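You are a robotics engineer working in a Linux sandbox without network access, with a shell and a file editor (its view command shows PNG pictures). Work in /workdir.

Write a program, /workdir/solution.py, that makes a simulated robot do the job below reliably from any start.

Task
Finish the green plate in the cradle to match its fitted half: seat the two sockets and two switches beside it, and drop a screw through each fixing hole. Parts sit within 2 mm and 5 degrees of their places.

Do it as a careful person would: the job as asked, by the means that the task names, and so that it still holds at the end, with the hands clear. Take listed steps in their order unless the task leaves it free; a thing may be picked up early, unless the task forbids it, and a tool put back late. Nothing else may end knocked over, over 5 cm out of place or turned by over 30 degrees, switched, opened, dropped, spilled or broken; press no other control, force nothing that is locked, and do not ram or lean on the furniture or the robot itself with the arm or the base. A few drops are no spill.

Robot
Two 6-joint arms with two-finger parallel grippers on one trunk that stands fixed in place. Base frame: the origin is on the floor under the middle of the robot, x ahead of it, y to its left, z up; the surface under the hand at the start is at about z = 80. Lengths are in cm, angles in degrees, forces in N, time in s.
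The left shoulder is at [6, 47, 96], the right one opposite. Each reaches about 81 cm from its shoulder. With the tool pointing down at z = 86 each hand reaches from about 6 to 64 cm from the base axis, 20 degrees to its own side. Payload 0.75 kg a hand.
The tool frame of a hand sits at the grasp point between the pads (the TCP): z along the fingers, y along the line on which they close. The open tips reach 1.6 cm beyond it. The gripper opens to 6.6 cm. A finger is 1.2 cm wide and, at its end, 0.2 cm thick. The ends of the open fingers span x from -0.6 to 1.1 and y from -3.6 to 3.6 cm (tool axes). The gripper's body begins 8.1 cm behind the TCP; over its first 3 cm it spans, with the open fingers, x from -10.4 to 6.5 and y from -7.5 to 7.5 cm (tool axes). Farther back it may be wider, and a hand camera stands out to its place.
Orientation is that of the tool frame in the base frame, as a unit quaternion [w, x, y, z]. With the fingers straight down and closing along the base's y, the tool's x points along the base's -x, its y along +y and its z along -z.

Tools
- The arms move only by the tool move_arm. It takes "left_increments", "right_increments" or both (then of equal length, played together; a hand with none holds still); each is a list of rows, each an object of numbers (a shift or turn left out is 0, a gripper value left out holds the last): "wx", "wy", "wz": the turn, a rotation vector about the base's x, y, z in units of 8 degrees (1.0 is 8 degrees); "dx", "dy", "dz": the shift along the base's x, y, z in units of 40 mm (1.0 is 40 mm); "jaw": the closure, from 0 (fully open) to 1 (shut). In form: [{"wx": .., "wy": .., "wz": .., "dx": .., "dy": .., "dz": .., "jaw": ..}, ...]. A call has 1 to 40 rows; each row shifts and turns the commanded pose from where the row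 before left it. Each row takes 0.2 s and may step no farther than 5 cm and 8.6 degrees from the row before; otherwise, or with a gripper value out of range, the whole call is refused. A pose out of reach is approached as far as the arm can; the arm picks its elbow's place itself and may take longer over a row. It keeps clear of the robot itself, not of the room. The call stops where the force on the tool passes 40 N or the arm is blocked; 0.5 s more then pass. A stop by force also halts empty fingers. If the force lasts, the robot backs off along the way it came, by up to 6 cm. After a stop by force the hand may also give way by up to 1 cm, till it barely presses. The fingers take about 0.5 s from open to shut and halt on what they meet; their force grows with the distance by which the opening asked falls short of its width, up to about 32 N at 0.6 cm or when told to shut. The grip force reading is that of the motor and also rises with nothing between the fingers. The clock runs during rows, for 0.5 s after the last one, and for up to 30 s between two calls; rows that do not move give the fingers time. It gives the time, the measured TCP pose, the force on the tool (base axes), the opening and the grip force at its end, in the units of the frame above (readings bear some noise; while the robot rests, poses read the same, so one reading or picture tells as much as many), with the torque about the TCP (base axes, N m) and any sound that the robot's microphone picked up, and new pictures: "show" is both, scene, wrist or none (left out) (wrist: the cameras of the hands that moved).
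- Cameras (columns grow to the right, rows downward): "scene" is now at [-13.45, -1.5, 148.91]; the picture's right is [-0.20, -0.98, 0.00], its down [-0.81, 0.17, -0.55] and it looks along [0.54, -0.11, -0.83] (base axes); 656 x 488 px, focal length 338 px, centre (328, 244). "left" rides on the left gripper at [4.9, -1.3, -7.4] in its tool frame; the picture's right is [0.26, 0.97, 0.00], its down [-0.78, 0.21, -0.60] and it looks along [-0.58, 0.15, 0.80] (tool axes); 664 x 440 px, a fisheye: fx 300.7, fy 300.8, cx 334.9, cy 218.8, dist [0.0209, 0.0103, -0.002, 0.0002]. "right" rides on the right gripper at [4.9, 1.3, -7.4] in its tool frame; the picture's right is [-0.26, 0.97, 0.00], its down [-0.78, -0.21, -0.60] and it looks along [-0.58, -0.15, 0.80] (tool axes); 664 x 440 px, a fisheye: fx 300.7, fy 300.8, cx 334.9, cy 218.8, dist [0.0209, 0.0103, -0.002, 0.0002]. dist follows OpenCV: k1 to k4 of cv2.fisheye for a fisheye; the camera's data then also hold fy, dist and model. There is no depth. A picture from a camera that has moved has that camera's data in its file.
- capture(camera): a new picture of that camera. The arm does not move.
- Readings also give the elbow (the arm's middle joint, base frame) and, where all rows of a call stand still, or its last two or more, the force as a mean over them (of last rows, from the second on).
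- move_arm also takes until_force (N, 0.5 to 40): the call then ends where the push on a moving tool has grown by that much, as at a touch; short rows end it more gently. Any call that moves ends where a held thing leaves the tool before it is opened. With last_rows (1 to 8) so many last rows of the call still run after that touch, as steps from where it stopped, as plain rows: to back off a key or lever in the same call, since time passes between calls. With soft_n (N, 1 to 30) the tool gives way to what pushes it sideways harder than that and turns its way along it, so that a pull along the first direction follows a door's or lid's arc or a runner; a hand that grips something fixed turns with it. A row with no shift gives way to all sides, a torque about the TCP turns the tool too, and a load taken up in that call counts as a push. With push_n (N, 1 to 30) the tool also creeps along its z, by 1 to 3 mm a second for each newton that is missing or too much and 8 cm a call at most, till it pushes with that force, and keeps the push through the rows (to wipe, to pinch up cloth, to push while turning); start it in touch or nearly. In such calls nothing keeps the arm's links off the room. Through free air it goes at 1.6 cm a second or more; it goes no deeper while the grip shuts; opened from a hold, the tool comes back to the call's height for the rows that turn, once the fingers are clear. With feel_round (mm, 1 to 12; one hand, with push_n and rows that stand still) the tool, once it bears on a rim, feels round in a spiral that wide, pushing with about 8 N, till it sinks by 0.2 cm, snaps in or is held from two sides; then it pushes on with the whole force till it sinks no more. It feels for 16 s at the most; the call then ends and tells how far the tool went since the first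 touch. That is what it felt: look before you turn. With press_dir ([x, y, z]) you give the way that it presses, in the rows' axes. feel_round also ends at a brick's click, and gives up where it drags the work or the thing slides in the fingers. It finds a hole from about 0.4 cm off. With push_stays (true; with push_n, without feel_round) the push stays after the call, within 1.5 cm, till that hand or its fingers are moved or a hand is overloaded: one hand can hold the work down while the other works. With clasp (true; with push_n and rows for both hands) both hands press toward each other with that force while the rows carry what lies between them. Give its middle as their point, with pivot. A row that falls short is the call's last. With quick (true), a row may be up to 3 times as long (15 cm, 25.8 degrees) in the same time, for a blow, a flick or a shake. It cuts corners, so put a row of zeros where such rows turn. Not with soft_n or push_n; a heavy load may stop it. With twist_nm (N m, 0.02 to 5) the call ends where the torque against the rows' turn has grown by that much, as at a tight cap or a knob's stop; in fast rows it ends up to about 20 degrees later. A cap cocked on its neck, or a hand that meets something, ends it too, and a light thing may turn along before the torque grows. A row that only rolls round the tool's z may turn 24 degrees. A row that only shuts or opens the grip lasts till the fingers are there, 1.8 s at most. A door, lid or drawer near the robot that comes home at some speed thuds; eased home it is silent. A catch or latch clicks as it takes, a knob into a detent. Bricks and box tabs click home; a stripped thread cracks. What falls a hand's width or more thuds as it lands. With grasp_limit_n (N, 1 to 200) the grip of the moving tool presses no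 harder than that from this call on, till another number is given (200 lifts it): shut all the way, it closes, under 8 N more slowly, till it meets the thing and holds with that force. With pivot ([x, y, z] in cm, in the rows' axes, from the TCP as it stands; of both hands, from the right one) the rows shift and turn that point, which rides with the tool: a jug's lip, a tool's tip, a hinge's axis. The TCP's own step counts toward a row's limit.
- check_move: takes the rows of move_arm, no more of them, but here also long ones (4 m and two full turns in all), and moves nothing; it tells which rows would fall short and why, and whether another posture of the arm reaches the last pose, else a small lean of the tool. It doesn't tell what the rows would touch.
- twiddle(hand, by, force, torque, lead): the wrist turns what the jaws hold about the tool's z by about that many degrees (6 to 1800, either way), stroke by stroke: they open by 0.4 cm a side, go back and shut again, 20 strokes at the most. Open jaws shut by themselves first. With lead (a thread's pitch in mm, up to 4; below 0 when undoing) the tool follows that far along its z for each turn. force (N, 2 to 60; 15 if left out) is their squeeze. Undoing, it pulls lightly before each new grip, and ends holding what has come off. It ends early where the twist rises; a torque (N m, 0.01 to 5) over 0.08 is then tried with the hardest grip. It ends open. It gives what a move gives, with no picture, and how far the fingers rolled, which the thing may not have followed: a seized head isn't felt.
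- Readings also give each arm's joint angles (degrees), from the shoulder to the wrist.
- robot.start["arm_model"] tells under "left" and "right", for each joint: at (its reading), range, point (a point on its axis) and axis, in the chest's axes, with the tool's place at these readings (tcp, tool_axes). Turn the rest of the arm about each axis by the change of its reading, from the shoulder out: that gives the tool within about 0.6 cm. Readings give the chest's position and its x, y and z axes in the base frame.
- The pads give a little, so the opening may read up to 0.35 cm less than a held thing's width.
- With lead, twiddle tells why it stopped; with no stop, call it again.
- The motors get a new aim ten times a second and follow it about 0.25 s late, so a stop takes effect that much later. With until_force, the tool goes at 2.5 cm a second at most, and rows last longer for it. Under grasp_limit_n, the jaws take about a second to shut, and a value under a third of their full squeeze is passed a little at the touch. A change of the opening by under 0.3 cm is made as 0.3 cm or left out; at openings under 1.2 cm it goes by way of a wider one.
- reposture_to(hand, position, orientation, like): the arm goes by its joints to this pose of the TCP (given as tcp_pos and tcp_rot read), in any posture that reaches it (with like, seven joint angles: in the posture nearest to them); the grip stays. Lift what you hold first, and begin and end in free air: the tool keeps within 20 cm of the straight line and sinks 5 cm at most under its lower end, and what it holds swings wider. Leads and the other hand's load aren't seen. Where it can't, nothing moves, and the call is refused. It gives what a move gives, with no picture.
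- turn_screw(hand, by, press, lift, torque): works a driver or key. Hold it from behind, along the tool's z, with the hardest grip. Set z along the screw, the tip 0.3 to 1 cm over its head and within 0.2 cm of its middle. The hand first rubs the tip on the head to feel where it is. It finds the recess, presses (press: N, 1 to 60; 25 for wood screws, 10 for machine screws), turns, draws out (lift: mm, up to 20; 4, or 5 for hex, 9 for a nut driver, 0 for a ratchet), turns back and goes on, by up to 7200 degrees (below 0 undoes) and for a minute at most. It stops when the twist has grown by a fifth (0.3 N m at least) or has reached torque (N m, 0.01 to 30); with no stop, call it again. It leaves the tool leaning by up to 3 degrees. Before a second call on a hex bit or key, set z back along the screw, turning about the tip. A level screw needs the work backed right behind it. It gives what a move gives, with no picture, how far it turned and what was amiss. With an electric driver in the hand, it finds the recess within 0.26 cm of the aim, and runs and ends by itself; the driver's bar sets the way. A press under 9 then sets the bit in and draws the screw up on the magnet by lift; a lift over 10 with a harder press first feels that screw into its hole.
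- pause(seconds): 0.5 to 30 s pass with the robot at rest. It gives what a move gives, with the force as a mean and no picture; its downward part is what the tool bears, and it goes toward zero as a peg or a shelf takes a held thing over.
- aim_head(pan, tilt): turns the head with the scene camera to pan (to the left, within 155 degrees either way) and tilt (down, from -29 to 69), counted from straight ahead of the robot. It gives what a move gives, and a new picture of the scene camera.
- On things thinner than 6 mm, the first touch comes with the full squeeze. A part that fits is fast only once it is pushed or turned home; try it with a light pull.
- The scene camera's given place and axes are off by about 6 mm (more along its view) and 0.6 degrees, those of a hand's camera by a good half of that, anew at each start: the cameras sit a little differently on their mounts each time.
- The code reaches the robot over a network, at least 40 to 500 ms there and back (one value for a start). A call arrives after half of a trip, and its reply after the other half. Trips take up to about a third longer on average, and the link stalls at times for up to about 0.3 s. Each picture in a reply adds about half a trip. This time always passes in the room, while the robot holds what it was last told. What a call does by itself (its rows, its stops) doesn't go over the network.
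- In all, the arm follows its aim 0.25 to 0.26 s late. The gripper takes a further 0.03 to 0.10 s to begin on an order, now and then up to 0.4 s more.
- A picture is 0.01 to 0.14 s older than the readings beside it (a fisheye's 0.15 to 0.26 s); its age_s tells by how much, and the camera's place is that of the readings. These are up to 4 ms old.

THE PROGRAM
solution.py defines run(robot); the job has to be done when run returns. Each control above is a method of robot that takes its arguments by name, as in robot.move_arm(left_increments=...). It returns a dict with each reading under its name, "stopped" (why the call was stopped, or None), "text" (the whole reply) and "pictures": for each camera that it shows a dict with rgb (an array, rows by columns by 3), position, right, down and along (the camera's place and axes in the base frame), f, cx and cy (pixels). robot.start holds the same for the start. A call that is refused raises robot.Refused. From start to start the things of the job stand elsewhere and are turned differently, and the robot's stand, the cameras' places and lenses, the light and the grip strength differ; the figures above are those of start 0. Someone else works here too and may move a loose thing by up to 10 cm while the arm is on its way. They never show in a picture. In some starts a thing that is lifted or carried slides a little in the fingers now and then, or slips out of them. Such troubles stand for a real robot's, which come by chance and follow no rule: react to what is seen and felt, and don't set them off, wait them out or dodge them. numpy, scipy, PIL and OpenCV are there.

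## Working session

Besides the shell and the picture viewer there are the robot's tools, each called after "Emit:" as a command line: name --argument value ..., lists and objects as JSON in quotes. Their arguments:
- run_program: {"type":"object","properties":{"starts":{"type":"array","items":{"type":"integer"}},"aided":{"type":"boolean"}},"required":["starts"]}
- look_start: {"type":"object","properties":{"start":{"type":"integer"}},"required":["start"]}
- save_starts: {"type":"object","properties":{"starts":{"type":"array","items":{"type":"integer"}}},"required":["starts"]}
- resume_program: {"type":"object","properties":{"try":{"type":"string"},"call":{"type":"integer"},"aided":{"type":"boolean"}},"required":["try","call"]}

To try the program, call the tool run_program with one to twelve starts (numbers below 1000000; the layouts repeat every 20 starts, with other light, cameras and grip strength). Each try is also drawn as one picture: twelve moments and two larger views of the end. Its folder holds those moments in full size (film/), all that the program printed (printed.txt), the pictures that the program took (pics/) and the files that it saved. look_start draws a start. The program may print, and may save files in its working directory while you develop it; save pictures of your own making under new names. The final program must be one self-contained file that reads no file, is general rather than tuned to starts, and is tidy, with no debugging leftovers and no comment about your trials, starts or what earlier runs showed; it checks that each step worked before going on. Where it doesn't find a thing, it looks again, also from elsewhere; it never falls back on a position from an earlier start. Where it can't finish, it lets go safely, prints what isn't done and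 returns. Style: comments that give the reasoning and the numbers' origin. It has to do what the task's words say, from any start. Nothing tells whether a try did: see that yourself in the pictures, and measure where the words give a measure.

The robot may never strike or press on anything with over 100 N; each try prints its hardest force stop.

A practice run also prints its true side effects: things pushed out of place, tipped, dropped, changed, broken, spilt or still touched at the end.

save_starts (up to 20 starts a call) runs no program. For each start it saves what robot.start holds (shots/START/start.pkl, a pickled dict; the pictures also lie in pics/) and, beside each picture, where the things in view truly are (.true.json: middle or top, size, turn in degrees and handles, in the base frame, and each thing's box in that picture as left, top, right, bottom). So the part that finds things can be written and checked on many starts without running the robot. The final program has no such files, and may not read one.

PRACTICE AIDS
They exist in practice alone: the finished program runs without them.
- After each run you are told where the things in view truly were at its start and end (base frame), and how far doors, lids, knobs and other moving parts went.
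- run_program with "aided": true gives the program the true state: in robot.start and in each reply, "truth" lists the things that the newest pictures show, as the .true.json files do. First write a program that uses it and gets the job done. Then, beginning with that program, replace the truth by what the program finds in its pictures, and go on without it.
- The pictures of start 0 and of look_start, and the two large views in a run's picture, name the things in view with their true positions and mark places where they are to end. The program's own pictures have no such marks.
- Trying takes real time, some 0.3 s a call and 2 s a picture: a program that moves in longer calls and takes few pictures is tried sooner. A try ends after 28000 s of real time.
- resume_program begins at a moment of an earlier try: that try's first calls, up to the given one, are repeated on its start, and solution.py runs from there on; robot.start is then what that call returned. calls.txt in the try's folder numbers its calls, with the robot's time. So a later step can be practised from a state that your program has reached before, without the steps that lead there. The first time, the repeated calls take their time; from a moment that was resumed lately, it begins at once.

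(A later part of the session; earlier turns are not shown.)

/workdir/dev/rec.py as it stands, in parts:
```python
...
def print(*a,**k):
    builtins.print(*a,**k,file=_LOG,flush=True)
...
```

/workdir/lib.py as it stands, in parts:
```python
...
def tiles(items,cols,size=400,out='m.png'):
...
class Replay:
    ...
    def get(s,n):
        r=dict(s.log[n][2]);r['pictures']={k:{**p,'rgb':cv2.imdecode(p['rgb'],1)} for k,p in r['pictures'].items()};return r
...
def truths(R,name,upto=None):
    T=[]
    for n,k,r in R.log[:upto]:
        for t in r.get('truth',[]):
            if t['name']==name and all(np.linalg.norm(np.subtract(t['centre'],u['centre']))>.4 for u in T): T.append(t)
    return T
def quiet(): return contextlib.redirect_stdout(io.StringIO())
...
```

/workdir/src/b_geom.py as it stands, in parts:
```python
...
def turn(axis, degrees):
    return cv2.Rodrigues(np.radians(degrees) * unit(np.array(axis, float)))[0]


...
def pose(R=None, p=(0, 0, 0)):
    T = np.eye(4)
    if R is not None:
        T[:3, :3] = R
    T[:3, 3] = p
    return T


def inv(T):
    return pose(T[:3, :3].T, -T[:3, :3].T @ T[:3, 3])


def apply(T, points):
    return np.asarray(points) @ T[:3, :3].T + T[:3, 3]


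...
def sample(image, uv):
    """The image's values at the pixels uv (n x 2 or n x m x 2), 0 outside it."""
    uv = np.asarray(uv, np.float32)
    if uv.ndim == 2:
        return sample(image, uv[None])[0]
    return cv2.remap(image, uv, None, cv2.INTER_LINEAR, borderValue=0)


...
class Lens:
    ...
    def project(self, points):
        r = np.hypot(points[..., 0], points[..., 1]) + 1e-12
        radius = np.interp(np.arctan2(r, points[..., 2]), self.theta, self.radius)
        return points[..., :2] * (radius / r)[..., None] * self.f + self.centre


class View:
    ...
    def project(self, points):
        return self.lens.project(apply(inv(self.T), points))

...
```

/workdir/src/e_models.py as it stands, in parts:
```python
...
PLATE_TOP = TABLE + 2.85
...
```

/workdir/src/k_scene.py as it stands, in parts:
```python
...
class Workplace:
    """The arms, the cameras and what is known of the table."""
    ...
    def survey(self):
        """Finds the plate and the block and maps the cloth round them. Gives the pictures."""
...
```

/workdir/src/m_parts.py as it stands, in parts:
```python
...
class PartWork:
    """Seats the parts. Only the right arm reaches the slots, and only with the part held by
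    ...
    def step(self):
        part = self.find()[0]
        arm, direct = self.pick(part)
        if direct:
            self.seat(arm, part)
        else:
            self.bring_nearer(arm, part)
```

```bash
cd /workdir && cat src/m_parts.py; cat dev/rec.py dev/t_parts.py mk.py lib.py ed.py
```

```text
# ---------------------------------------------------------------- sockets and switches

class Part:
    def __init__(self, kind, T, score):
        self.kind, self.T, self.score, self.box = kind, T, score, part_box(kind)
        self.held = None                     # its pose in the hand frame


def spot_parts(view, plate, centre, reach):
    """The loose parts in a picture, roughly: white patches of a part's shape with cloth round them."""
    found = []
    for kind, width in PART_WIDTH.items():
        def stencil(points):
            face, around = (within(points, 0 * X, PART_LENGTH + rim, width + rim) for rim in (0, 1.8))
            return [face - 0.7 * face.sum() * (around & ~face) / (around & ~face).sum()]
        found += [(score, kind, T) for score, T in find_shape([view], lambda view: [view.white], stencil, 4.6, centre,
                                                              reach, PART_TOP, range(0, 180, 6), 0.2, 0.45)]
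    parts = []
    for score, kind, T in sorted(found, key=lambda match: -match[0]):
        ring = view.project(apply(T, rectangle(np.zeros(3), PART_LENGTH + 3, PART_WIDTH[kind] + 3, 0.3, 0)[:, 0]))
        on_cloth = sample(view.magenta * view.free, ring).sum() > 0.2 * sample(view.free, ring).sum()
        if on_cloth and all(box_distance(T[:3, 3], at, box) > 0.6
                            for at, box in [(plate, CRADLE)] + [(part.T, part.box) for part in parts]):
            parts.append(Part(kind, T, score))
    return parts


def stands_for(T, other):
    """T or T turned end for end, whichever is nearer to the other pose."""
    return T if T[:3, 0] @ other[:3, 0] > 0 else T @ pose(turn(Z, 180))


class PartWork:
    """Seats the parts. Only the right arm reaches the slots, and only with the part held by
    its ends and the hand nearly upright; a part it cannot take so is first brought nearer."""

    def __init__(self, place):
        self.place = place
        self.scene = None

    def find(self):
        """The loose parts that are still wanted, by the head's camera, nearest first."""
        place = self.place
        place.park(place.left)
        place.park(place.right)
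        for y in (12, -8, 30):
            self.scene = view = place.overview(apply(place.plate, y * Y))
            plate = find_plate([view], place.plate[:3, 3], 4, [yaw_of(place.plate)], 0.2)
            if plate is not None:
                view.T = shifted(view.T, (place.plate - plate)[:3, 3])
            parts = spot_parts(view, place.plate, apply(place.plate, (0, y + 8, 0)), 30)
            parts.sort(key=lambda part: np.linalg.norm(part.T[:3, 3] - apply(place.plate, 20 * Y)) / 200 - part.score)
            wanted = []
            for kind in PART_WIDTH:
                wanted += [part for part in parts if part.kind == kind][:[slot[0] for slot in place.empty].count(kind)]
            place.loose = [thing for thing in place.loose if not isinstance(thing, Part)] + wanted
            if wanted:
                return sorted(wanted, key=lambda part: np.linalg.norm(part.T[:3, 3] - place.right.chain.shoulder))
        raise Trouble("no loose part is in view")

    def seats(self, kind):
        """The next slot for this kind, and the poses that the part may have in it."""
        slot = next(slot for slot in self.place.empty if slot[0] == kind)
        return slot, [self.place.plate @ pose(turn(Z, yaw), (0, slot[1], FLANGE)) for yaw in (0, 180)]

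    def choose_grasp(self, part, arms):
        """The arm, the hand's pose, and whether the part can go straight to its slot from there."""
        options = []
        for arm, side, tilt, lean in itertools.product(arms, (90, -90, 0, 180), (0, 12, -12, 24, -24, 34, -36, -46), (0, 9, -9)):
            R = aimed(yaw_of(part.T) + side, tilt) @ turn(X, lean)
            may_seat = arm is self.place.right and abs(side) == 90 and abs(tilt) <= 24 and lean == 0
            # For the slot the fingertips end just under the flange, else well under it.
            T = pose(R, apply(part.T, -FLANGE / 2 * Z) + R[:, 2] * (0.38 if may_seat else 0.6))
            stretch = np.linalg.norm(apply(T, -21.5 * Z) - arm.chain.shoulder)
            cost = (abs(tilt) + 4 * abs(lean) + 100 * (not may_seat) + 8 * (abs(side) != 90) + 3 * max(stretch - 55, 0)
                    + 3 * R[:, 0] @ unit(T[:3, 3] - arm.chain.shoulder))
            if stretch < 61:
                options.append((cost, arm, T, may_seat))
        for _, arm, T, may_seat in sorted(options, key=lambda option: option[0]):
            if (self.place.clearance(T, arm.WIDE, part) > 0.4
                    and all(arm.posture(pose_) is not None for pose_ in (T, T @ pose(None, -5 * Z), shifted(T, 3 * Z)))):
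                return arm, T, may_seat and all(arm.posture(shifted(seat @ inv(part.T) @ T, 4 * Z)) is not None
                                                for seat in self.seats(part.kind)[1])
        raise Trouble(f"no arm can take the {part.kind}")

    def measure(self, view, part):
        """Finds the part anew in a close picture; it may have been moved. Tells whether it is there."""
        near = [found.T for found in spot_parts(view, self.place.plate, part.T[:3, 3], 11) if found.kind == part.kind]
        near = sorted(near, key=lambda T: np.linalg.norm(T[:3, 3] - part.T[:3, 3]))[:1]
        prior = stiffness((1, 1, 0.01), (0.1, 0.1, 10)) if view.located else stiffness((1, 1, 0.2), (1, 1, 10))
        fits = []
        for T in near + [part.T]:
            for yaw in (0, 90, 180, 270) if part.kind == "socket" else (0,):
                fits.append(fit_part(view, part.kind, T @ pose(turn(Z, yaw)), prior))
        T, share, count = max(fits, key=lambda fit: fit[2])
        print("  measure", part.kind, T[:3, 3].round(2), round(yaw_of(T), 1), round(share, 2), [f[2] for f in fits])  #DEV
        if share < 0.5 or count < 50:
            return False
        part.T = T if part.kind == "socket" else stands_for(T, part.T)
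        return True

    def pick(self, part):
        place = self.place
        arm, grasp, direct = self.choose_grasp(part, (place.right, place.left))
        print("pick", part.kind, arm.side, direct, (inv(part.T) @ grasp)[:3, :3].round(2).tolist())  #DEV
        if arm is place.left and not arm.sightings:
            place.cover(place.right, self.free_spots(part, arm)[0])
            place.park(place.right)
        place.cover(arm, part.T[:3, 3] - 2 * Z)
        arm.set_jaw(arm.WIDE)
        for _ in range(3):
            arm.travel(grasp @ pose(None, -5 * Z), PLATE_TOP + 3.5)
            expected = part.T
            if not self.measure(place.look(arm), part):
                raise Trouble(f"the {part.kind} is not where it was seen")
            if np.abs(between(stands_for(part.T, expected), expected) * [1, 1, 1, 0, 0, 8]).max() < 1.5:
                break
            arm, grasp, direct = self.choose_grasp(part, [arm])
        else:
            raise Trouble(f"the {part.kind} does not lie still")
        grasp = inv(part.T) @ stands_for(part.T, expected) @ inv(expected) @ grasp
        arm.line(part.T @ grasp @ pose(None, -2 * Z))
        expected = part.T
        if not self.measure(place.look(arm), part) or np.abs(between(part.T, expected) * [1, 1, 1, 0, 0, 8]).max() > 0.8:
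            raise Trouble(f"the {part.kind} has moved")
        arm.settle(part.T @ grasp @ pose(None, -1.3 * Z), (0.3, 0.2, 0.3), 0.7 * Z)
        arm.settle(part.T @ grasp, (0.2, 0.2, 0.1), 0.7 * Z)
        part.held = inv(arm.hand) @ part.T
        arm.grip(0, grasp_limit_n=200)
        width = PART_LENGTH if abs(part.held[1, 0]) > 0.7 else PART_WIDTH[part.kind]
        print("  gripped", arm.opening, width)  #DEV
        if not -0.6 < arm.opening - width < 0.3:
            raise Trouble(f"the fingers missed the {part.kind}")
        arm.holds = part
        arm.line(shifted(arm.hand, 1.5 * Z), pace=0.7)
        self.check_hold(arm, part)
        return arm, direct

    def check_hold(self, arm, part):
        """Measures how the part sits in the fingers now, as it may have slid. Gives the picture."""
        view = self.place.look(arm)
        hand = view.T @ inv(arm.mount)
        close = copy.copy(view)
        close.T = arm.mount
        prior = stiffness((0.1, 0.1, 0.05), (0.5, 1, 1))
        fits = [fit_part(close, part.kind, part.held, prior, (6, 3, 2))]
        if fits[0][1] < 0.7:
            for x, z, pitch in itertools.product((-0.5, 0, 0.5), (-0.3, 0.3), (-0.25, 0, 0.25)):
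                fits.append(fit_part(close, part.kind, nudged(part.held, [x, 0, z, 0, pitch, 0]), prior, (10, 5, 3, 2)))
        held, share, count = max(fits, key=lambda fit: fit[2])
        print("  hold", held[:3, 3].round(2), "change", (between(part.held, held) * [1, 1, 1, 57, 57, 57]).round(2), round(share, 2), count, arm.opening)  #DEV
        if share < 0.45:
            raise Trouble(f"the {part.kind} has slipped")
        part.held = held
        view.free = view.free * ~grown(hull_mask(view.lens, box_corners(inv(view.T) @ hand @ held, part.box)), 3)
        return view

    def free_spots(self, part, arm):
        """Bare places on the cloth where the right hand can take a part upright, the best first."""
        place = self.place
        spots = grid_points(apply(place.plate, 15 * Y), 24, 1.0, PART_TOP).reshape(-1, 3)
        ring = np.array([turn(Z, a) @ X * 2.5 + (TABLE - PART_TOP) * Z for a in range(0, 360, 30)])
        bright = self.scene.magenta & (self.scene.high > 0.6 * self.scene.level)
        table = cv2.morphologyEx(cv2.morphologyEx(np.uint8(bright), cv2.MORPH_OPEN, disc(1)), cv2.MORPH_CLOSE, disc(15))
        good = sample(table, self.scene.project(spots[:, None] + ring)).all(1)
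        room = box_distance(spots, place.plate, CRADLE)
        for thing in place.loose:
            if thing is not part:
                room = np.minimum(room, box_distance(spots, thing.T, thing.box))
        right, own = (np.linalg.norm((spots - one.chain.shoulder)[:, :2], axis=1) for one in (place.right, arm))
        cost = (np.maximum(right - 52, 0) + np.maximum(own - 52, 0) + np.maximum(7 - room, 0)
                + 0.1 * np.linalg.norm(spots - part.T[:3, 3], axis=1))
        good &= (room > 4.5) & (right < 57)
        if not good.any():
            raise Trouble("there is no room to set a part down")
        return spots[good][np.argsort(cost[good])]

    def bring_nearer(self, arm, part):
        place = self.place
        for spot in self.free_spots(part, arm)[:60]:
            swing = bearing(spot - arm.chain.shoulder) - bearing(part.T[:3, 3] - arm.chain.shoulder)
            for extra in (0, 30, -30, 60, -60, 90, -90):
                goal = pose(turn(Z, yaw_of(part.T) + swing + extra), spot)
                hand = goal @ inv(part.held)
                if place.clearance(hand, arm.WIDE, part) > 0.5 and arm.posture(shifted(hand, 5 * Z)) is not None:
                    print("  stage", spot.round(1), extra)  #DEV
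                    arm.travel(shifted(hand, 1.5 * Z), PLATE_TOP + 3.2)
                    self.check_hold(arm, part)
                    arm.settle(shifted(goal @ inv(part.held), 0.5 * Z), (0.5, 0.5, 0.2), Z, 2)
                    arm.line(shifted(goal @ inv(part.held), -0.1 * Z), pace=0.2, free=False)
                    self.release(arm)
                    return
        raise Trouble(f"the {part.kind} cannot be brought nearer")

    @staticmethod
    def release(arm):
        arm.follow([arm.q], free=False)
        arm.grip(arm.WIDE)
        arm.holds = None
        arm.line(arm.hand @ pose(None, -4 * Z))

    def seat(self, arm, part):
        """Lowers the part into its slot: the terminals first, which have room, then the body,
        which has 1 mm a side. The height at which the hand ends tells whether that went in."""
        place = self.place
        for attempt in range(6):
            slot, seats = self.seats(part.kind)
            turned = 0 if part.kind == "socket" else int((seats[0] @ inv(part.held))[:3, 0] @ place.plate[:3, 1] > 0)

            def over(height):
                return shifted(self.seats(part.kind)[1][turned], height * Z) @ inv(part.held)

            def offset():
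                return apply(inv(self.seats(part.kind)[1][0]), (arm.hand @ part.held)[:3, 3])
            if attempt == 0:
                arm.travel(over(3.0), PLATE_TOP + 3.5)
            else:
                arm.line(shifted(arm.hand, (2.6 - offset()[2]) * Z), pace=0.5, free=False)
            place.fit_plate([self.check_hold(arm, part)], (5, 3, 2))
            arm.settle(over(2.0), (0.12, 0.15, 0.25), 0.6 * Z)
            arm.settle(over(1.25), (0.06, 0.06, 0.15), 0.4 * Z, 8)
            arm.line(over(0.45), pace=0.15, free=False)
            print("  body", offset().round(2))  #DEV
            if offset()[2] < 0.8:
                arm.line(over(0), pace=0.15, free=False)
                print("  down", offset().round(2))  #DEV
                if offset()[2] < 0.38:
                    break
        else:
            raise Trouble(f"the {part.kind} does not go into its slot")
        self.release(arm)
        place.empty.remove(slot)
        view = place.look(arm)
        T, share, _ = fit_part(view, part.kind, seats[0], stiffness(0.1, 1), (6, 3, 2))
        print("  seated", (between(seats[0], T) * [1, 1, 1, 57, 57, 57]).round(2), round(share, 2))  #DEV

    def step(self):
        part = self.find()[0]
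        arm, direct = self.pick(part)
        if direct:
            self.seat(arm, part)
        else:
            self.bring_nearer(arm, part)
import pickle, time, traceback
np.set_printoptions(precision=3,suppress=True,linewidth=200)
class Recorder:
    def __init__(s,robot):
        s.r=robot;s.start=robot.start;s.Refused=robot.Refused;s.log=[('start',{},s.slim(robot.start))];s.truth=robot.start.get('truth',[]);s.n=0
    def slim(s,r):
        r=dict(r);r['pictures']={k:{**p,'rgb':cv2.imencode('.png',np.asarray(p['rgb'],np.uint8),[cv2.IMWRITE_PNG_COMPRESSION,1])[1]} for k,p in r.get('pictures',{}).items()};return r
    def __getattr__(s,name):
        def f(**kw):
            r=getattr(s.r,name)(**kw);s.n+=1;s.log.append((name,kw,s.slim(r)));s.truth=r.get('truth',[]);return r
        return f
def run(robot):
    if type(robot).__name__=='Replay': return main(robot)
    R=Recorder(robot);t=time.process_time()
    try: main(R)
    except Exception: traceback.print_exc()
    finally: pickle.dump(R.log,open('rec.pkl','wb'));print('cpu',round(time.process_time()-t))
import builtins
_LOG=open('log.txt','w') if __name__!='lib' else None
def print(*a,**k):
    builtins.print(*a,**k,file=_LOG,flush=True)
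say=builtins.print
def main(robot):
    global W,P
    W=Workplace(robot);W.survey();P=PartWork(W)
    for k in range(9):
        if W.empty: P.step()
    W.park(W.left)
# builds solution.py from src/ plus an optional dev tail
import glob,sys
s=''.join(open(f).read() for f in sorted(glob.glob('src/*.py')))
for f in sys.argv[1:]: s+='\n\n'+open(f).read()
open('solution.py','w').write(s)
compile(s,'s','exec')
import glob,pickle,time,sys,os
for _f in sorted(glob.glob('/workdir/src/*.py')): exec(compile(open(_f).read(),_f,'exec'))
np.set_printoptions(precision=3,suppress=True,linewidth=200)
def save(n,im): cv2.imwrite(n,np.clip(im,0,255).astype(np.uint8)[...,::-1] if im.ndim==3 else np.clip(im,0,255).astype(np.uint8))
def d6(d): return np.r_[d[:3],np.degrees(d[3:])].round(2)
def ortho(v,x0,x1,y0,y1,z,c):
    g=np.dstack(np.meshgrid(np.arange(y0,y1,c),np.arange(x0,x1,c)))
    return sample(v.rgb,v.project(np.dstack([g[...,1],g[...,0],np.full(g.shape[:2],z)])))
def cal(n=47):
    L=pickle.load(open('runs/006_start0/log.pkl','rb'))[:n]
    lens={s:Lens([d for d in L if d['side']==s][0]['pictures'][s]) for s in ('left','right')}
    V=[]
    for d,T in zip(L,pickle.load(open('cal/T.pkl','rb'))):
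        v=View(d['pictures'][d['side']],lens[d['side']]);v.T=T;v.d=d;v.pattern,v.is_cloth=cloth_pattern(v);V.append(v)
    return V
def grid(im,x0,y0,c,step=1):
    im=np.ascontiguousarray(im)
    for k in range(-100,100,step):
        u=int(round((k-y0)/c));v=int(round((k-x0)/c))
        if 0<=u<im.shape[1]: im[:8,u]=0;cv2.putText(im,str(k),(u+2,18),0,.35,(0,0,0))
        if 0<=v<im.shape[0]: im[v,:8]=0;cv2.putText(im,str(k),(9,v+4),0,.35,(0,0,0))
    return im
def tiles(items,cols,size=400,out='m.png'):
    T=[]
    for it in items:
        im,(u,v),r=it[:3]
        M=np.array([[2*r/size,0,u-r+r/size],[0,2*r/size,v-r+r/size]])
        t=cv2.warpAffine(np.asarray(im,np.float32),M,(size,size),flags=cv2.INTER_CUBIC|cv2.WARP_INVERSE_MAP)
        if t.ndim==2: t=np.dstack([t]*3)
        t=np.ascontiguousarray(np.clip(t,0,255).astype(np.uint8))
        if len(it)>3: cv2.putText(t,str(it[3]),(3,14),0,.5,(0,0,0),3);cv2.putText(t,str(it[3]),(3,14),0,.5,(255,255,0))
        for pts,col in zip(it[4:],[(255,0,0),(0,0,255),(0,255,255)]):
            for p in np.reshape(pts,(-1,2)):
                q=(p-[u-r,v-r])*size/(2*r)-.5
                if np.abs(q).max()<5000: cv2.circle(t,(int(q[0]*16),int(q[1]*16)),20,col,-1,cv2.LINE_AA,4)
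        T.append(t)
    while len(T)%cols: T.append(T[0]*0)
    save(out,np.vstack([np.hstack(T[i:i+cols]) for i in range(0,len(T),cols)]))
from scipy.optimize import least_squares
def fitpar(model,x,views,reaches=(5,3,2,2),f=.4):
    """model(x,view)-> list of (image,world outline,contrast,free)"""
    x=np.array(x,float)
    for r in reaches:
        M=[[find_edges(v,im,o,r,c,fr) for im,o,c,fr in model(x,v)] for v in views]
        def res(x):
            return np.concatenate([((m[0]-v.project(o[:,0]))*m[1]).sum(1)[m[3]] for v,Ms in zip(views,M) for m,(im,o,c,fr) in zip(Ms,model(x,v))])
        s=least_squares(res,x,loss='cauchy',f_scale=f,max_nfev=10);x=s.x
    print('n',len(s.fun),'med',np.median(np.abs(s.fun)))
    return x
def tool(d,s):
    q=d[s+'_tcp_rot'];return pose(Rotation.from_quat([*q[1:],q[0]]).as_matrix(),d[s+'_tcp_pos'])
class Done(BaseException): pass
class Replay:
    replaying=True
    class Refused(Exception): pass
    def __init__(s,d):
        s.log=pickle.load(open(glob.glob(f'/workdir/runs/{d}*/rec.pkl')[0],'rb'));s.n=0;s.start=s.get(0);s.truth=s.start.get('truth',[])
    def get(s,n):
        r=dict(s.log[n][2]);r['pictures']={k:{**p,'rgb':cv2.imdecode(p['rgb'],1)} for k,p in r['pictures'].items()};return r
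    def __getattr__(s,name):
        def f(**kw):
            s.n+=1
            if s.n>=len(s.log) or s.log[s.n][0]!=name: raise Done(f'{s.n} {name}')
            r=s.get(s.n);s.truth=r.get('truth',[]);return r
        return f
import io,contextlib
def truths(R,name,upto=None):
    T=[]
    for n,k,r in R.log[:upto]:
        for t in r.get('truth',[]):
            if t['name']==name and all(np.linalg.norm(np.subtract(t['centre'],u['centre']))>.4 for u in T): T.append(t)
    return T
def quiet(): return contextlib.redirect_stdout(io.StringIO())
def sight_tile(view,T,S,label,r=120,c=None):
    good,bad=[],[]
    for v,im,o,con,fr in S:
        o=placed(T,o);uv,ac,seen,found=find_edges(v,im,o,2,con,fr);p=v.project(o[:,0]);ok=found&(np.linalg.norm(uv-p,axis=1)<1)
        good+=list(p[ok]);bad+=list(p[seen&~ok])
    return (view.rgb,view.project(T[None,:3,3])[0] if c is None else c,r,label,bad,good)
def play(d,tail,hook=None):
    R=Replay(d);g=globals();g['R']=R;exec(open(tail).read(),g)
    try:
        with quiet(): main(R)
    except (Done,Trouble) as e: print('end',repr(e))
say=lambda *a:print(*a,file=sys.stderr)
def sub(f,old,new,n=1):
    f='/workdir/src/'+f+'.py' if '/' not in f else f
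    s=open(f).read()
    assert s.count(old)>=1,('missing',f,old[:60])
    assert n==0 or s.count(old)==n,('count',s.count(old),old[:60])
    open(f,'w').write(s.replace(old,new))
def cut(f,a,b,new):
    f='/workdir/src/'+f+'.py' if '/' not in f else f
    s=open(f).read();i=s.index(a);j=len(s) if b is None else s.index(b,i+1)
    open(f,'w').write(s[:i]+new+s[j:])
```

```bash
cd /workdir && ls runs runs/013_start21 && cat runs/013_start21/log.txt | grep -v settle | head -120
```

```text
runs:
002_start1
003_start0
004_start0
005_start0
005_start1
006_start0
007_start0
007_start1
008_start0
009_start1
009_start2
010_start1
010_start2
011_start1
012_start20
012_start21
012_start22
012_start23
012_start24
012_start26
012_start28
012_start34
012_start38
013_start21
013_start22

runs/013_start21:
calls.txt
film
film.png
log.txt
pics
printed.txt
rec.pkl
solution.py
mount 1.0 [-0.031 -0.038 -0.059 -0.002 -0.     0.002]
mount 0.9939024390243902 [ 0.463  0.225 -0.414  0.     0.     0.001]
plate [(np.float32(0.73), array([ 38., -15.]))]
mount 0.8802264808362369 [-0.01   0.05   0.006  0.004  0.001  0.002]
located 14
plate [(np.float32(0.87), array([ 38.2, -15.2]))]
block [(np.float32(0.88), array([ -3.024, -26.653]))]
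fit plate [-0.069 -0.143  0.    -0.    -0.     0.006] 0.95 3674
scale 0.9965029778431634 [0.997 0.997 0.997 1.001 0.997 1.    1.    0.997 0.998 0.996 0.996 0.997 0.997 0.998] [0.06 0.02 0.   0.   0.   0.   0.   0.   0.   0.11 0.6  0.04 0.15 0.02]
fit plate [-0.001  0.029  0.    -0.     0.    -0.   ] 0.95 3702
block [(np.float32(0.88), array([ -3.103, -26.441]))]
plate [(np.float32(0.77), array([ 37.929, -15.314]))]
pick socket right True [[0.0, 1.0, -0.0], [0.91, -0.0, -0.41], [-0.41, 0.0, -0.91]]
   look 35 right True 50 0.96 [-0.03 -0.04 -0.04]
   look 37 right True 54 0.96 [0.04 0.06 0.02]
  measure socket [28.01  8.49 82.04] -99.3 0.84 [153, 33, 194, 35, 152, 37, 193, 40]
   look 39 right True 49 0.98 [-0.04  0.02  0.  ]
  measure socket [28.02  8.5  82.04] -99.4 0.81 [148, 30, 177, 32, 188, 34, 152, 30]
  gripped 5.57 5.6
   look 45 right True 53 0.96 [ 0.01 -0.    0.01]
  hold [-0.02 -0.02 -0.54] change [-0.   -0.09 -0.01  0.19  0.49 -0.39] 0.76 149 5.57
   look 47 right True 56 0.98 [ 0.11 -0.01  0.03]
  hold [ 0.1  -0.01 -0.65] change [ 0.12  0.01 -0.1  -0.22 -1.65  0.08] 0.73 144 5.57
fit plate [ 0.001 -0.003 -0.     0.     0.    -0.002] 0.86 220
  body [0.03 0.05 0.62]
  down [0.08 0.1  0.35]
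   look 61 right True 58 1.0 [ 0.   -0.    0.03]
  seated [-0.05 -0.07 -0.03  0.36  0.08 -0.24] 0.92
plate [(np.float32(0.61), array([ 37.93 , -15.317]))]
pick switch right True [[0.0, -1.0, -0.0], [-0.91, 0.0, -0.41], [0.41, 0.0, -0.91]]
   look 65 right True 62 0.98 [ 0.05 -0.01 -0.01]
   look 67 right True 104 0.91 [0.04 0.06 0.02]
  measure switch [40.53 10.1  82.05] 160.7 1.0 [122, 122]
   look 69 right True 97 0.84 [-0.06 -0.02 -0.01]
  measure switch [40.53 10.12 82.05] 160.5 0.87 [106, 106]
  gripped 5.57 5.6
   look 75 right True 90 0.83 [ 0.01  0.01 -0.01]
  hold [ 0.22  0.   -0.67] change [ 0.03  0.07 -0.11 -0.02 -0.55 -0.31] 0.87 81 5.57
   look 78 right True 68 1.0 [-0.03  0.02  0.01]
  hold [ 0.22 -0.01 -0.66] change [ 0.   -0.01  0.01 -0.11  0.    0.19] 0.77 72 5.57
fit plate [-0.012  0.001 -0.     0.     0.    -0.001] 1.0 382
  body [-0.07  0.05  0.58]
  down [-0.04  0.09  0.49]
   look 91 right True 68 1.0 [-0.   -0.02 -0.  ]
  hold [ 0.22 -0.01 -0.66] change [ 0.   -0.   -0.01 -0.1  -0.04 -0.  ] 0.84 78 5.57
fit plate [-0.021 -0.006 -0.     0.     0.     0.002] 0.99 355
  body [-0.02 -0.05  0.54]
  down [0.04 0.01 0.5 ]
   look 97 right True 66 1.0 [ 0.02  0.01 -0.  ]
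  hold [ 0.23 -0.01 -0.67] change [ 0.    0.   -0.01 -0.09 -0.04 -0.05] 0.85 79 5.57
fit plate [-0.   -0.03 -0.    0.    0.   -0.  ] 1.0 353
  body [0.05 0.1  0.56]
  down [0.07 0.1  0.5 ]
   look 103 right True 68 0.99 [-0.03 -0.   -0.03]
  hold [ 0.22 -0.01 -0.66] change [-0.   -0.    0.01 -0.08  0.06 -0.02] 0.83 77 5.57
fit plate [ 0.002  0.037 -0.     0.     0.     0.   ] 0.99 353
  body [-0.01  0.05  0.5 ]
  down [-0.    0.06  0.49]
   look 116 right True 70 0.99 [0.01 0.02 0.03]
  hold [ 0.22 -0.01 -0.66] change [-0.    0.    0.01 -0.01  0.15 -0.03] 0.81 75 5.57
fit plate [-0.001 -0.001 -0.     0.     0.     0.   ] 0.99 356
  body [0.04 0.08 0.69]
  down [0.08 0.08 0.51]
   look 127 right True 70 1.0 [-0.01 -0.01 -0.01]
  hold [ 0.22 -0.02 -0.65] change [-0.   -0.01  0.   -0.05  0.05  0.02] 0.84 78 5.57
fit plate [ 0.003 -0.01  -0.     0.     0.    -0.   ] 1.0 355
  body [ 0.02 -0.04  0.56]
  down [0.05 0.   0.52]
cpu 20
```

View /workdir/start0/pics/000_scene.png

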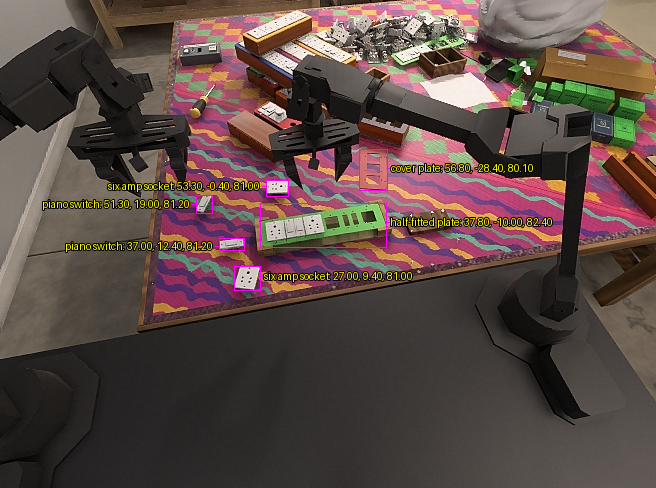

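```bash
cd /workdir && ls runs/013_start21/pics | head -80 | tr '\n' ' '; cat mont.py; python3 mont.py m.png 3 1 runs/013_start21/pics/{004,005,007,008,021,022}_right.png
```

```text
000_left.json 000_left.png 000_right.json 000_right.png 000_scene.json 000_scene.png 005_scene.json 005_scene.png 008_right.json 008_right.png 010_right.json 010_right.png 013_right.json 013_right.png 015_right.json 015_right.png 018_right.json 018_right.png 021_right.json 021_right.png 024_right.json 024_right.png 026_right.json 026_right.png 029_right.json 029_right.png 031_right.json 031_right.png 034_right.json 034_right.png 037_right.json 037_right.png 039_right.json 039_right.png 042_right.json 042_right.png 045_scene.json 045_scene.png 048_right.json 048_right.png 051_right.json 051_right.png 053_right.json 053_right.png 061_right.json 061_right.png 064_right.json 064_right.png 081_right.json 081_right.png 084_scene.json 084_scene.png 086_right.json 086_right.png 089_right.json 089_right.png 091_right.json 091_right.png 098_right.json 098_right.png 102_right.json 102_right.png 117_right.json 117_right.png 124_right.json 124_right.png 131_right.json 131_right.png 145_right.json 145_right.png 158_right.json 158_right.png import sys
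from PIL import Image
# mont.py out cols scale [crop=l,t,r,b] files...
out,cols,sc=sys.argv[1],int(sys.argv[2]),float(sys.argv[3]);fs=sys.argv[4:];crop=None
if fs[0].startswith('crop='): crop=tuple(map(int,fs[0][5:].split(',')));fs=fs[1:]
ims=[Image.open(f).convert('RGB') for f in fs]
if crop: ims=[i.crop(crop) for i in ims]
ims=[i.resize((int(i.width*sc),int(i.height*sc)),Image.BICUBIC) for i in ims]
w=max(i.width for i in ims);h=max(i.height for i in ims)
M=Image.new('RGB',(w*cols,h*((len(ims)+cols-1)//cols)))
from PIL import ImageDraw
for k,i in enumerate(ims):
    ImageDraw.Draw(i).text((2,2),fs[k].split('/')[-1][:-4],fill=(255,255,0));M.paste(i,(w*(k%cols),h*(k//cols)))
M.save(out)Traceback (most recent call last):
  File "/workdir/mont.py", line 6, in <module>
    ims=[Image.open(f).convert('RGB') for f in fs]
         ~~~~~~~~~~^^^
    fp = builtins.open(filename, "rb")
FileNotFoundError: [Errno 2] No such file or directory: 'runs/013_start21/pics/004_right.png'
```

```bash
cd /workdir && python3 mont.py m.png 3 1 runs/013_start21/pics/{013,024,029,061,064,081}_right.png
```

```text
(no output)
```

View /workdir/m.png

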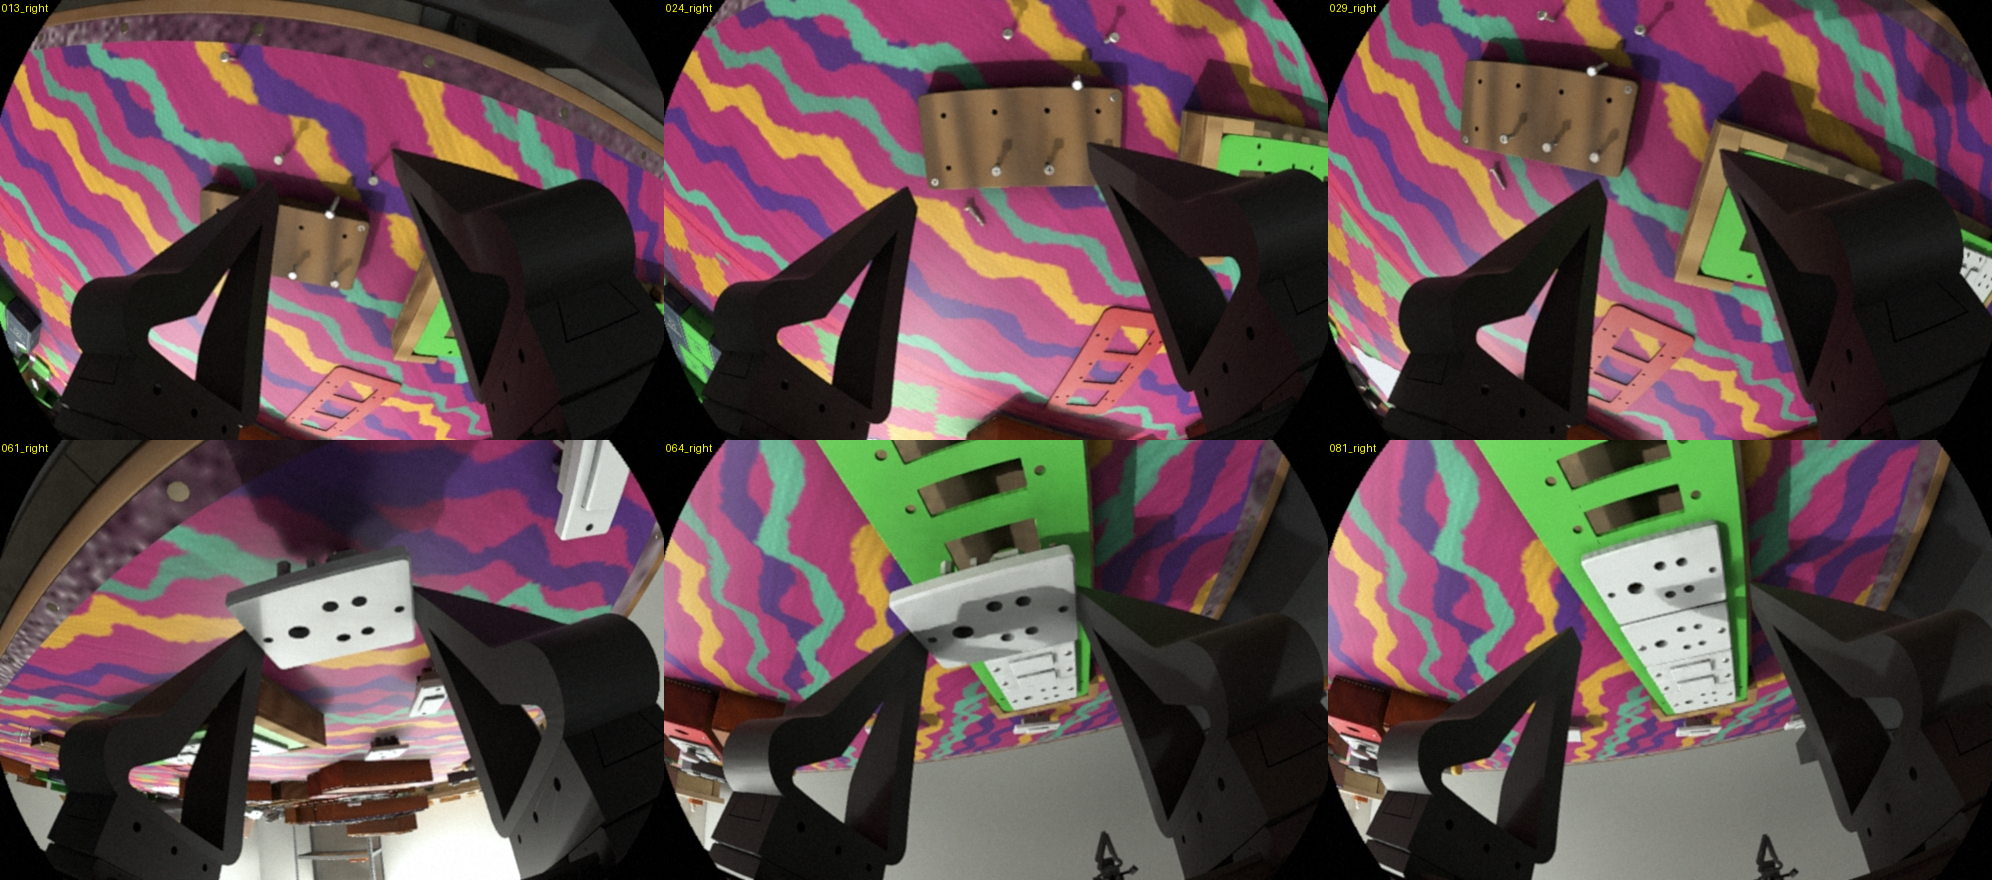

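```bash
cd /workdir && sed -n '1,4p;58,66p' runs/013_start21/calls.txt | cut -c1-200; cat > t.py <<'E'
from lib import *
R=Replay('013_start21')
for n in (20,61):
  print(n,R.log[n][0])
  for t in R.log[n][2].get('truth',[]): print(t)
print(R.log[60][2]['text'])
E
python3 t.py | cut -c1-330
```

```text
1 5.2 s move_arm
2 11.3 s move_arm
3 12.8 s aim_head
4 18.1 s move_arm
58 155.7 s move_arm
59 157.1 s move_arm
60 160.2 s move_arm
61 160.5 s capture
62 166.7 s move_arm
63 168.1 s aim_head
64 175.3 s move_arm
65 175.7 s capture
66 184.2 s move_arm
20 move_arm
{'name': 'six amp socket', 'centre': [55.8, 3.3, 81.0], 'size': [4.5, 5.6, 2.1], 'yaw': -116.0, 'tilt': 0, 'foot_top_z': [80.0, 82.1]}
{'name': 'fixing screw', 'centre': [31.6, -38.4, 80.8], 'size': [0.6, 0.6, 1.8], 'yaw': 172.0, 'tilt': 22, 'foot_top_z': [79.9, 81.8]}
{'name': 'fixing screw', 'centre': [29.1, -42.0, 80.9], 'size': [0.6, 0.6, 1.8], 'yaw': 72.0, 'tilt': 0, 'foot_top_z': [80.0, 81.8]}
{'name': 'piano switch', 'centre': [24.7, 18.3, 81.2], 'size': [2.2, 5.6, 2.4], 'yaw': -94.0, 'tilt': 0, 'foot_top_z': [80.0, 82.4]}
{'name': 'fixing screw', 'centre': [29.2, -36.5, 80.9], 'size': [0.6, 0.6, 1.8], 'yaw': -85.0, 'tilt': 0, 'foot_top_z': [80.0, 81.8]}
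{'name': 'piano switch', 'centre': [39.9, 10.5, 81.2], 'size': [2.2, 5.6, 2.4], 'yaw': 72.0, 'tilt': 0, 'foot_top_z': [80.0, 82.4]}
{'name': 'fixing screw', 'centre': [36.3, -37.3, 81.7], 'size': [0.6, 0.6, 1.8], 'yaw': -90.0, 'tilt': 0, 'foot_top_z': [80.8, 82.6]}
{'name': 'fixing screw', 'centre': [36.3, -40.1, 81.7], 'size': [0.6, 0.6, 1.8], 'yaw': -90.0, 'tilt': 0, 'foot_top_z': [80.8, 82.6]}
{'name': 'six amp socket', 'centre': [27.3, 8.7, 81.0], 'size': [4.5, 5.6, 2.1], 'yaw': 172.0, 'tilt': 0, 'foot_top_z': [80.0, 82.1]}
{'name': 'fixing screw', 'centre': [36.3, -42.9, 81.7], 'size': [0.6, 0.6, 1.8], 'yaw': -90.0, 'tilt': 0, 'foot_top_z': [80.8, 82.6]}
{'name': 'fixing screw', 'centre': [39.8, -44.6, 80.2], 'size': [0.6, 0.6, 1.8], 'yaw': 105.0, 'tilt': 85, 'foot_top_z': [79.8, 80.6]}
{'name': 'cover plate', 'centre': [56.8, -33.4, 80.1], 'size': [16.4, 7.8, 0.3], 'yaw': 164.0, 'tilt': 0, 'foot_top_z': [80.0, 80.3]}
{'name': 'half-fitted plate', 'centre': [37.8, -15.0, 82.4], 'size': [30.3, 7.8, 2.4], 'yaw': -90.0, 'tilt': 0, 'foot_top_z': [81.3, 83.6]}
{'name': 'cover plate', 'centre': [73.5, -38.2, 84.7], 'size': [21.0, 7.8, 0.3], 'yaw': -127.0, 'tilt': 0, 'foot_top_z': [84.6, 84.9]}
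{'name': 'narrow varnished back box', 'centre': [73.5, -38.2, 82.3], 'size': [20.7, 7.5, 4.6], 'yaw': -127.0, 'tilt': 0, 'foot_top_z': [80.0, 84.6]}
61 capture
{'name': 'six amp socket', 'centre': [55.8, 3.3, 81.0], 'size': [4.5, 5.6, 2.1], 'yaw': -116.0, 'tilt': 0, 'foot_top_z': [80.0, 82.1]}
{'name': 'piano switch', 'centre': [24.7, 18.3, 81.2], 'size': [2.2, 5.6, 2.4], 'yaw': -94.0, 'tilt': 0, 'foot_top_z': [80.0, 82.4]}
{'name': 'piano switch', 'centre': [39.9, 10.5, 81.2], 'size': [2.2, 5.6, 2.4], 'yaw': 72.0, 'tilt': 0, 'foot_top_z': [80.0, 82.4]}
{'name': 'six amp socket', 'centre': [37.7, -17.4, 82.3], 'size': [4.5, 5.6, 2.1], 'yaw': -90.0, 'tilt': 0, 'foot_top_z': [81.3, 83.4]}
{'name': 'half-fitted plate', 'centre': [37.8, -15.0, 82.4], 'size': [30.3, 7.8, 2.4], 'yaw': -90.0, 'tilt': 0, 'foot_top_z': [81.3, 83.6]}
{'name': 'cover plate', 'centre': [56.8, -33.4, 80.1], 'size': [16.4, 7.8, 0.3], 'yaw': 164.0, 'tilt': 0, 'foot_top_z': [80.0, 80.3]}
{'name': 'cover plate', 'centre': [73.5, -38.2, 84.7], 'size': [21.0, 7.8, 0.3], 'yaw': -127.0, 'tilt': 0, 'foot_top_z': [84.6, 84.9]}
{'name': 'upturned back box', 'centre': [75.1, -2.7, 82.3], 'size': [20.7, 7.6, 4.6], 'yaw': -143.0, 'tilt': 180, 'foot_top_z': [80.0, 84.6]}
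{'name': 'narrow varnished back box', 'centre': [73.5, -38.2, 82.3], 'size': [20.7, 7.5, 4.6], 'yaw': -127.0, 'tilt': 0, 'foot_top_z': [80.0, 84.6]}
{'name': 'fan regulator knob', 'centre': [79.5, -9.7, 86.4], 'handles': [[79.5, -9.7, 86.7]], 'moves': 'turns', 'axis': [0.0, 0.0, -1.0], 'pivot': [79.5, -9.7, 85.5], 'now': 0.0, 'shut_open': [0.0, 240.0]}
{'name': 'fan regulator board', 'centre': [79.5, -9.7, 82.7], 'size': [17.2, 6.8, 5.4], 'yaw': -143.0, 'tilt': 0, 'foot_top_z': [80.0, 85.4]}
time_s: 160.2
left_tcp_pos: [32.17, 47.02, 100.92]
left_tcp_rot: [-0.002, 0.002, 1.0, -0.007]
left_force: [1.5, 0.1, 1.7]
left_wrist_torque: [0.08, 0.11, 0.05]
left_opening: 6.61
left_grip_force: 0.1
left_joint angles: [-0.7, -17.4, 0.0, 117.9, 0.9, 79.7, -1.1]
left_elbow: [2.7, 47.02, 126.4]
right_tcp_pos: [38.06, -18.83, 88.17]
right_tcp_rot: [0.15, -0.673, 0.705, 0.166]
right_force: [5.8, 2.7, -4.1]
right_wrist_torque: [0.02, 0.06, 0.12]
right_opening: 6.55
right_grip_force: 0.1
right_joint angles: [31.1, 14.5, 0.0, 111.0, 31.9, 45.8, -77.1]
right_elbow: [17.38, -40.19, 123.61]
right joints allow a turn about the tool's z of: [250.0, -90.0]
chest position: [0.01, 0.0, 96.0]
chest axes: [[1.0, 0.0, 0.0], [0.0, 1.0, 0.0], [0.0, 0.0, 1.0]]
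head pan, tilt: [-0.3, 52.3]
```

```bash
cd /workdir && cat > dev/state.py <<'E'
import pickle,gzip
class _P(pickle.Pickler):
    def persistent_id(s,o):
        if isinstance(o,type) and globals().get(o.__name__) is o and o.__module__ in (__name__,'builtins','lib','__main__') and not hasattr(__import__('builtins'),o.__name__): return ('class',o.__name__)
        if type(o).__name__ in ('Recorder','Replay'): return ('robot',None)
        if isinstance(o,np.ndarray) and o.dtype==np.float32 and o.ndim==3 and o.shape[2]==3 and o.shape[0]>400: return ('img',cv2.imencode('.png',o.astype(np.uint8))[1].tobytes())
def dump(o,name):
    W=o[0]
    for v in W.cloth.views:
        for k in ('high','low','green','white','magenta'): v.__dict__.pop(k,None)
    with gzip.open(name,'wb',1) as f: _P(f).dump(o)
def load(name,robot):
    class U(pickle.Unpickler):
        def persistent_load(s,p):
            if p[0]=='class': return globals()[p[1]]
            if p[0]=='img': return cv2.imdecode(np.frombuffer(p[1],np.uint8),1).astype(np.float32)
            return robot
    with gzip.open(name,'rb') as f: return U(f).load()
E
cat > t.py <<'E'
exec(open('lib.py').read())
exec(open('dev/state.py').read())
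R=Replay('013_start21');R.log=R.log[:62]
exec(open('dev/t_parts.py').read())
try:
    with quiet():
        W=Workplace(R);W.survey();P=PartWork(W);P.step()
except Done as e: print(e)
print(R.n,W.plate,W.block,W.right.hand)
os.makedirs('st',exist_ok=True)
dump((W,P),'st/013_21_61.pkl')
E
time python3 t.py; ls -la st
```

```text
61 [[  1.      0.013  -0.     38.13 ]
 [ -0.013   1.      0.    -15.317]
 [  0.     -0.      1.     82.85 ]
 [  0.      0.      0.      1.   ]] [[  1.      0.012   0.     34.711]
 [ -0.012   1.      0.    -41.716]
 [  0.      0.      1.     81.8  ]
 [  0.      0.      0.      1.   ]] [[ -0.019  -1.      0.002  38.04 ]
 [ -0.92    0.018   0.393 -18.741]
 [ -0.393   0.006  -0.92   86.136]
 [  0.      0.      0.      1.   ]]
total 49760
drwxr-xr-x  2 agent agent     4096 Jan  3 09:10 .
drwxr-xr-x 10 agent agent     4096 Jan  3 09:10 ..
-rw-r--r--  1 agent agent 50942937 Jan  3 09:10 013_21_61.pkl
real	0m18.449s
user	0m18.170s
sys	0m0.679s
```

```bash
cd /workdir && cat > t.py <<'E'
exec(open('lib.py').read())
exec(open('dev/state.py').read())
for s in sys.argv[1:]:
    R=Replay('012_start'+s)
    with quiet():
        W=Workplace(R);W.survey()
    W.cloth.sum=W.cloth.weight=None;W.cloth.pairs=None
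    for v in W.cloth.views: v.pattern=v.is_cloth=None
    pl=truths(R,'half-fitted plate')[0]
    dump((W,truths(R,'fixing screw'),pl),f'st/s{s}.pkl')
E
(python3 t.py 20 21 22 23 24 &  python3 t.py 26 28 34 38; wait); ls -la st
cat > t.py <<'E'
exec(open('lib.py').read())
exec(open('dev/state.py').read())
items=[]
for s in (20,21,22,24,26,28,34,38):
    W,S,pl=load(f'st/s{s}.pkl',None)
    M=W.plate@inv(pose(turn(Z,pl['yaw']+90),[*pl['centre'][:2],PLATE_TOP]))
    for t in sorted(S,key=lambda t:-t['tilt'])[:8]:
        c=apply(M,t['centre'])
        V=[v for v in W.cloth.views if sample(v.free,v.project(c[None]))[0]>.9]
        v=min(V,key=lambda v:np.linalg.norm(v.eye-c)+0.02*np.linalg.norm(v.project(c[None])[0]-(330,100)))
        items.append((v.rgb,v.project(c[None])[0],28,f"{s} t{t['tilt']} n{len(V)}"))
tiles(items,8,230)
E
python3 t.py
```

```text
total 281304
drwxr-xr-x  2 agent agent     4096 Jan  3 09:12 .
drwxr-xr-x 10 agent agent     4096 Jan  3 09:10 ..
-rw-r--r--  1 agent agent 50942937 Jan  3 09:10 013_21_61.pkl
-rw-r--r--  1 agent agent 26750067 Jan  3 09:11 s20.pkl
-rw-r--r--  1 agent agent 26079973 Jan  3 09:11 s21.pkl
-rw-r--r--  1 agent agent 26329145 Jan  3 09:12 s22.pkl
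-rw-r--r--  1 agent agent 26151497 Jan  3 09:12 s23.pkl
-rw-r--r--  1 agent agent 26642152 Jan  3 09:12 s24.pkl
-rw-r--r--  1 agent agent 26067894 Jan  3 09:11 s26.pkl
-rw-r--r--  1 agent agent 26629613 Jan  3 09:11 s28.pkl
-rw-r--r--  1 agent agent 26757100 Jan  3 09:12 s34.pkl
-rw-r--r--  1 agent agent 25666887 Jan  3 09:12 s38.pkl
```

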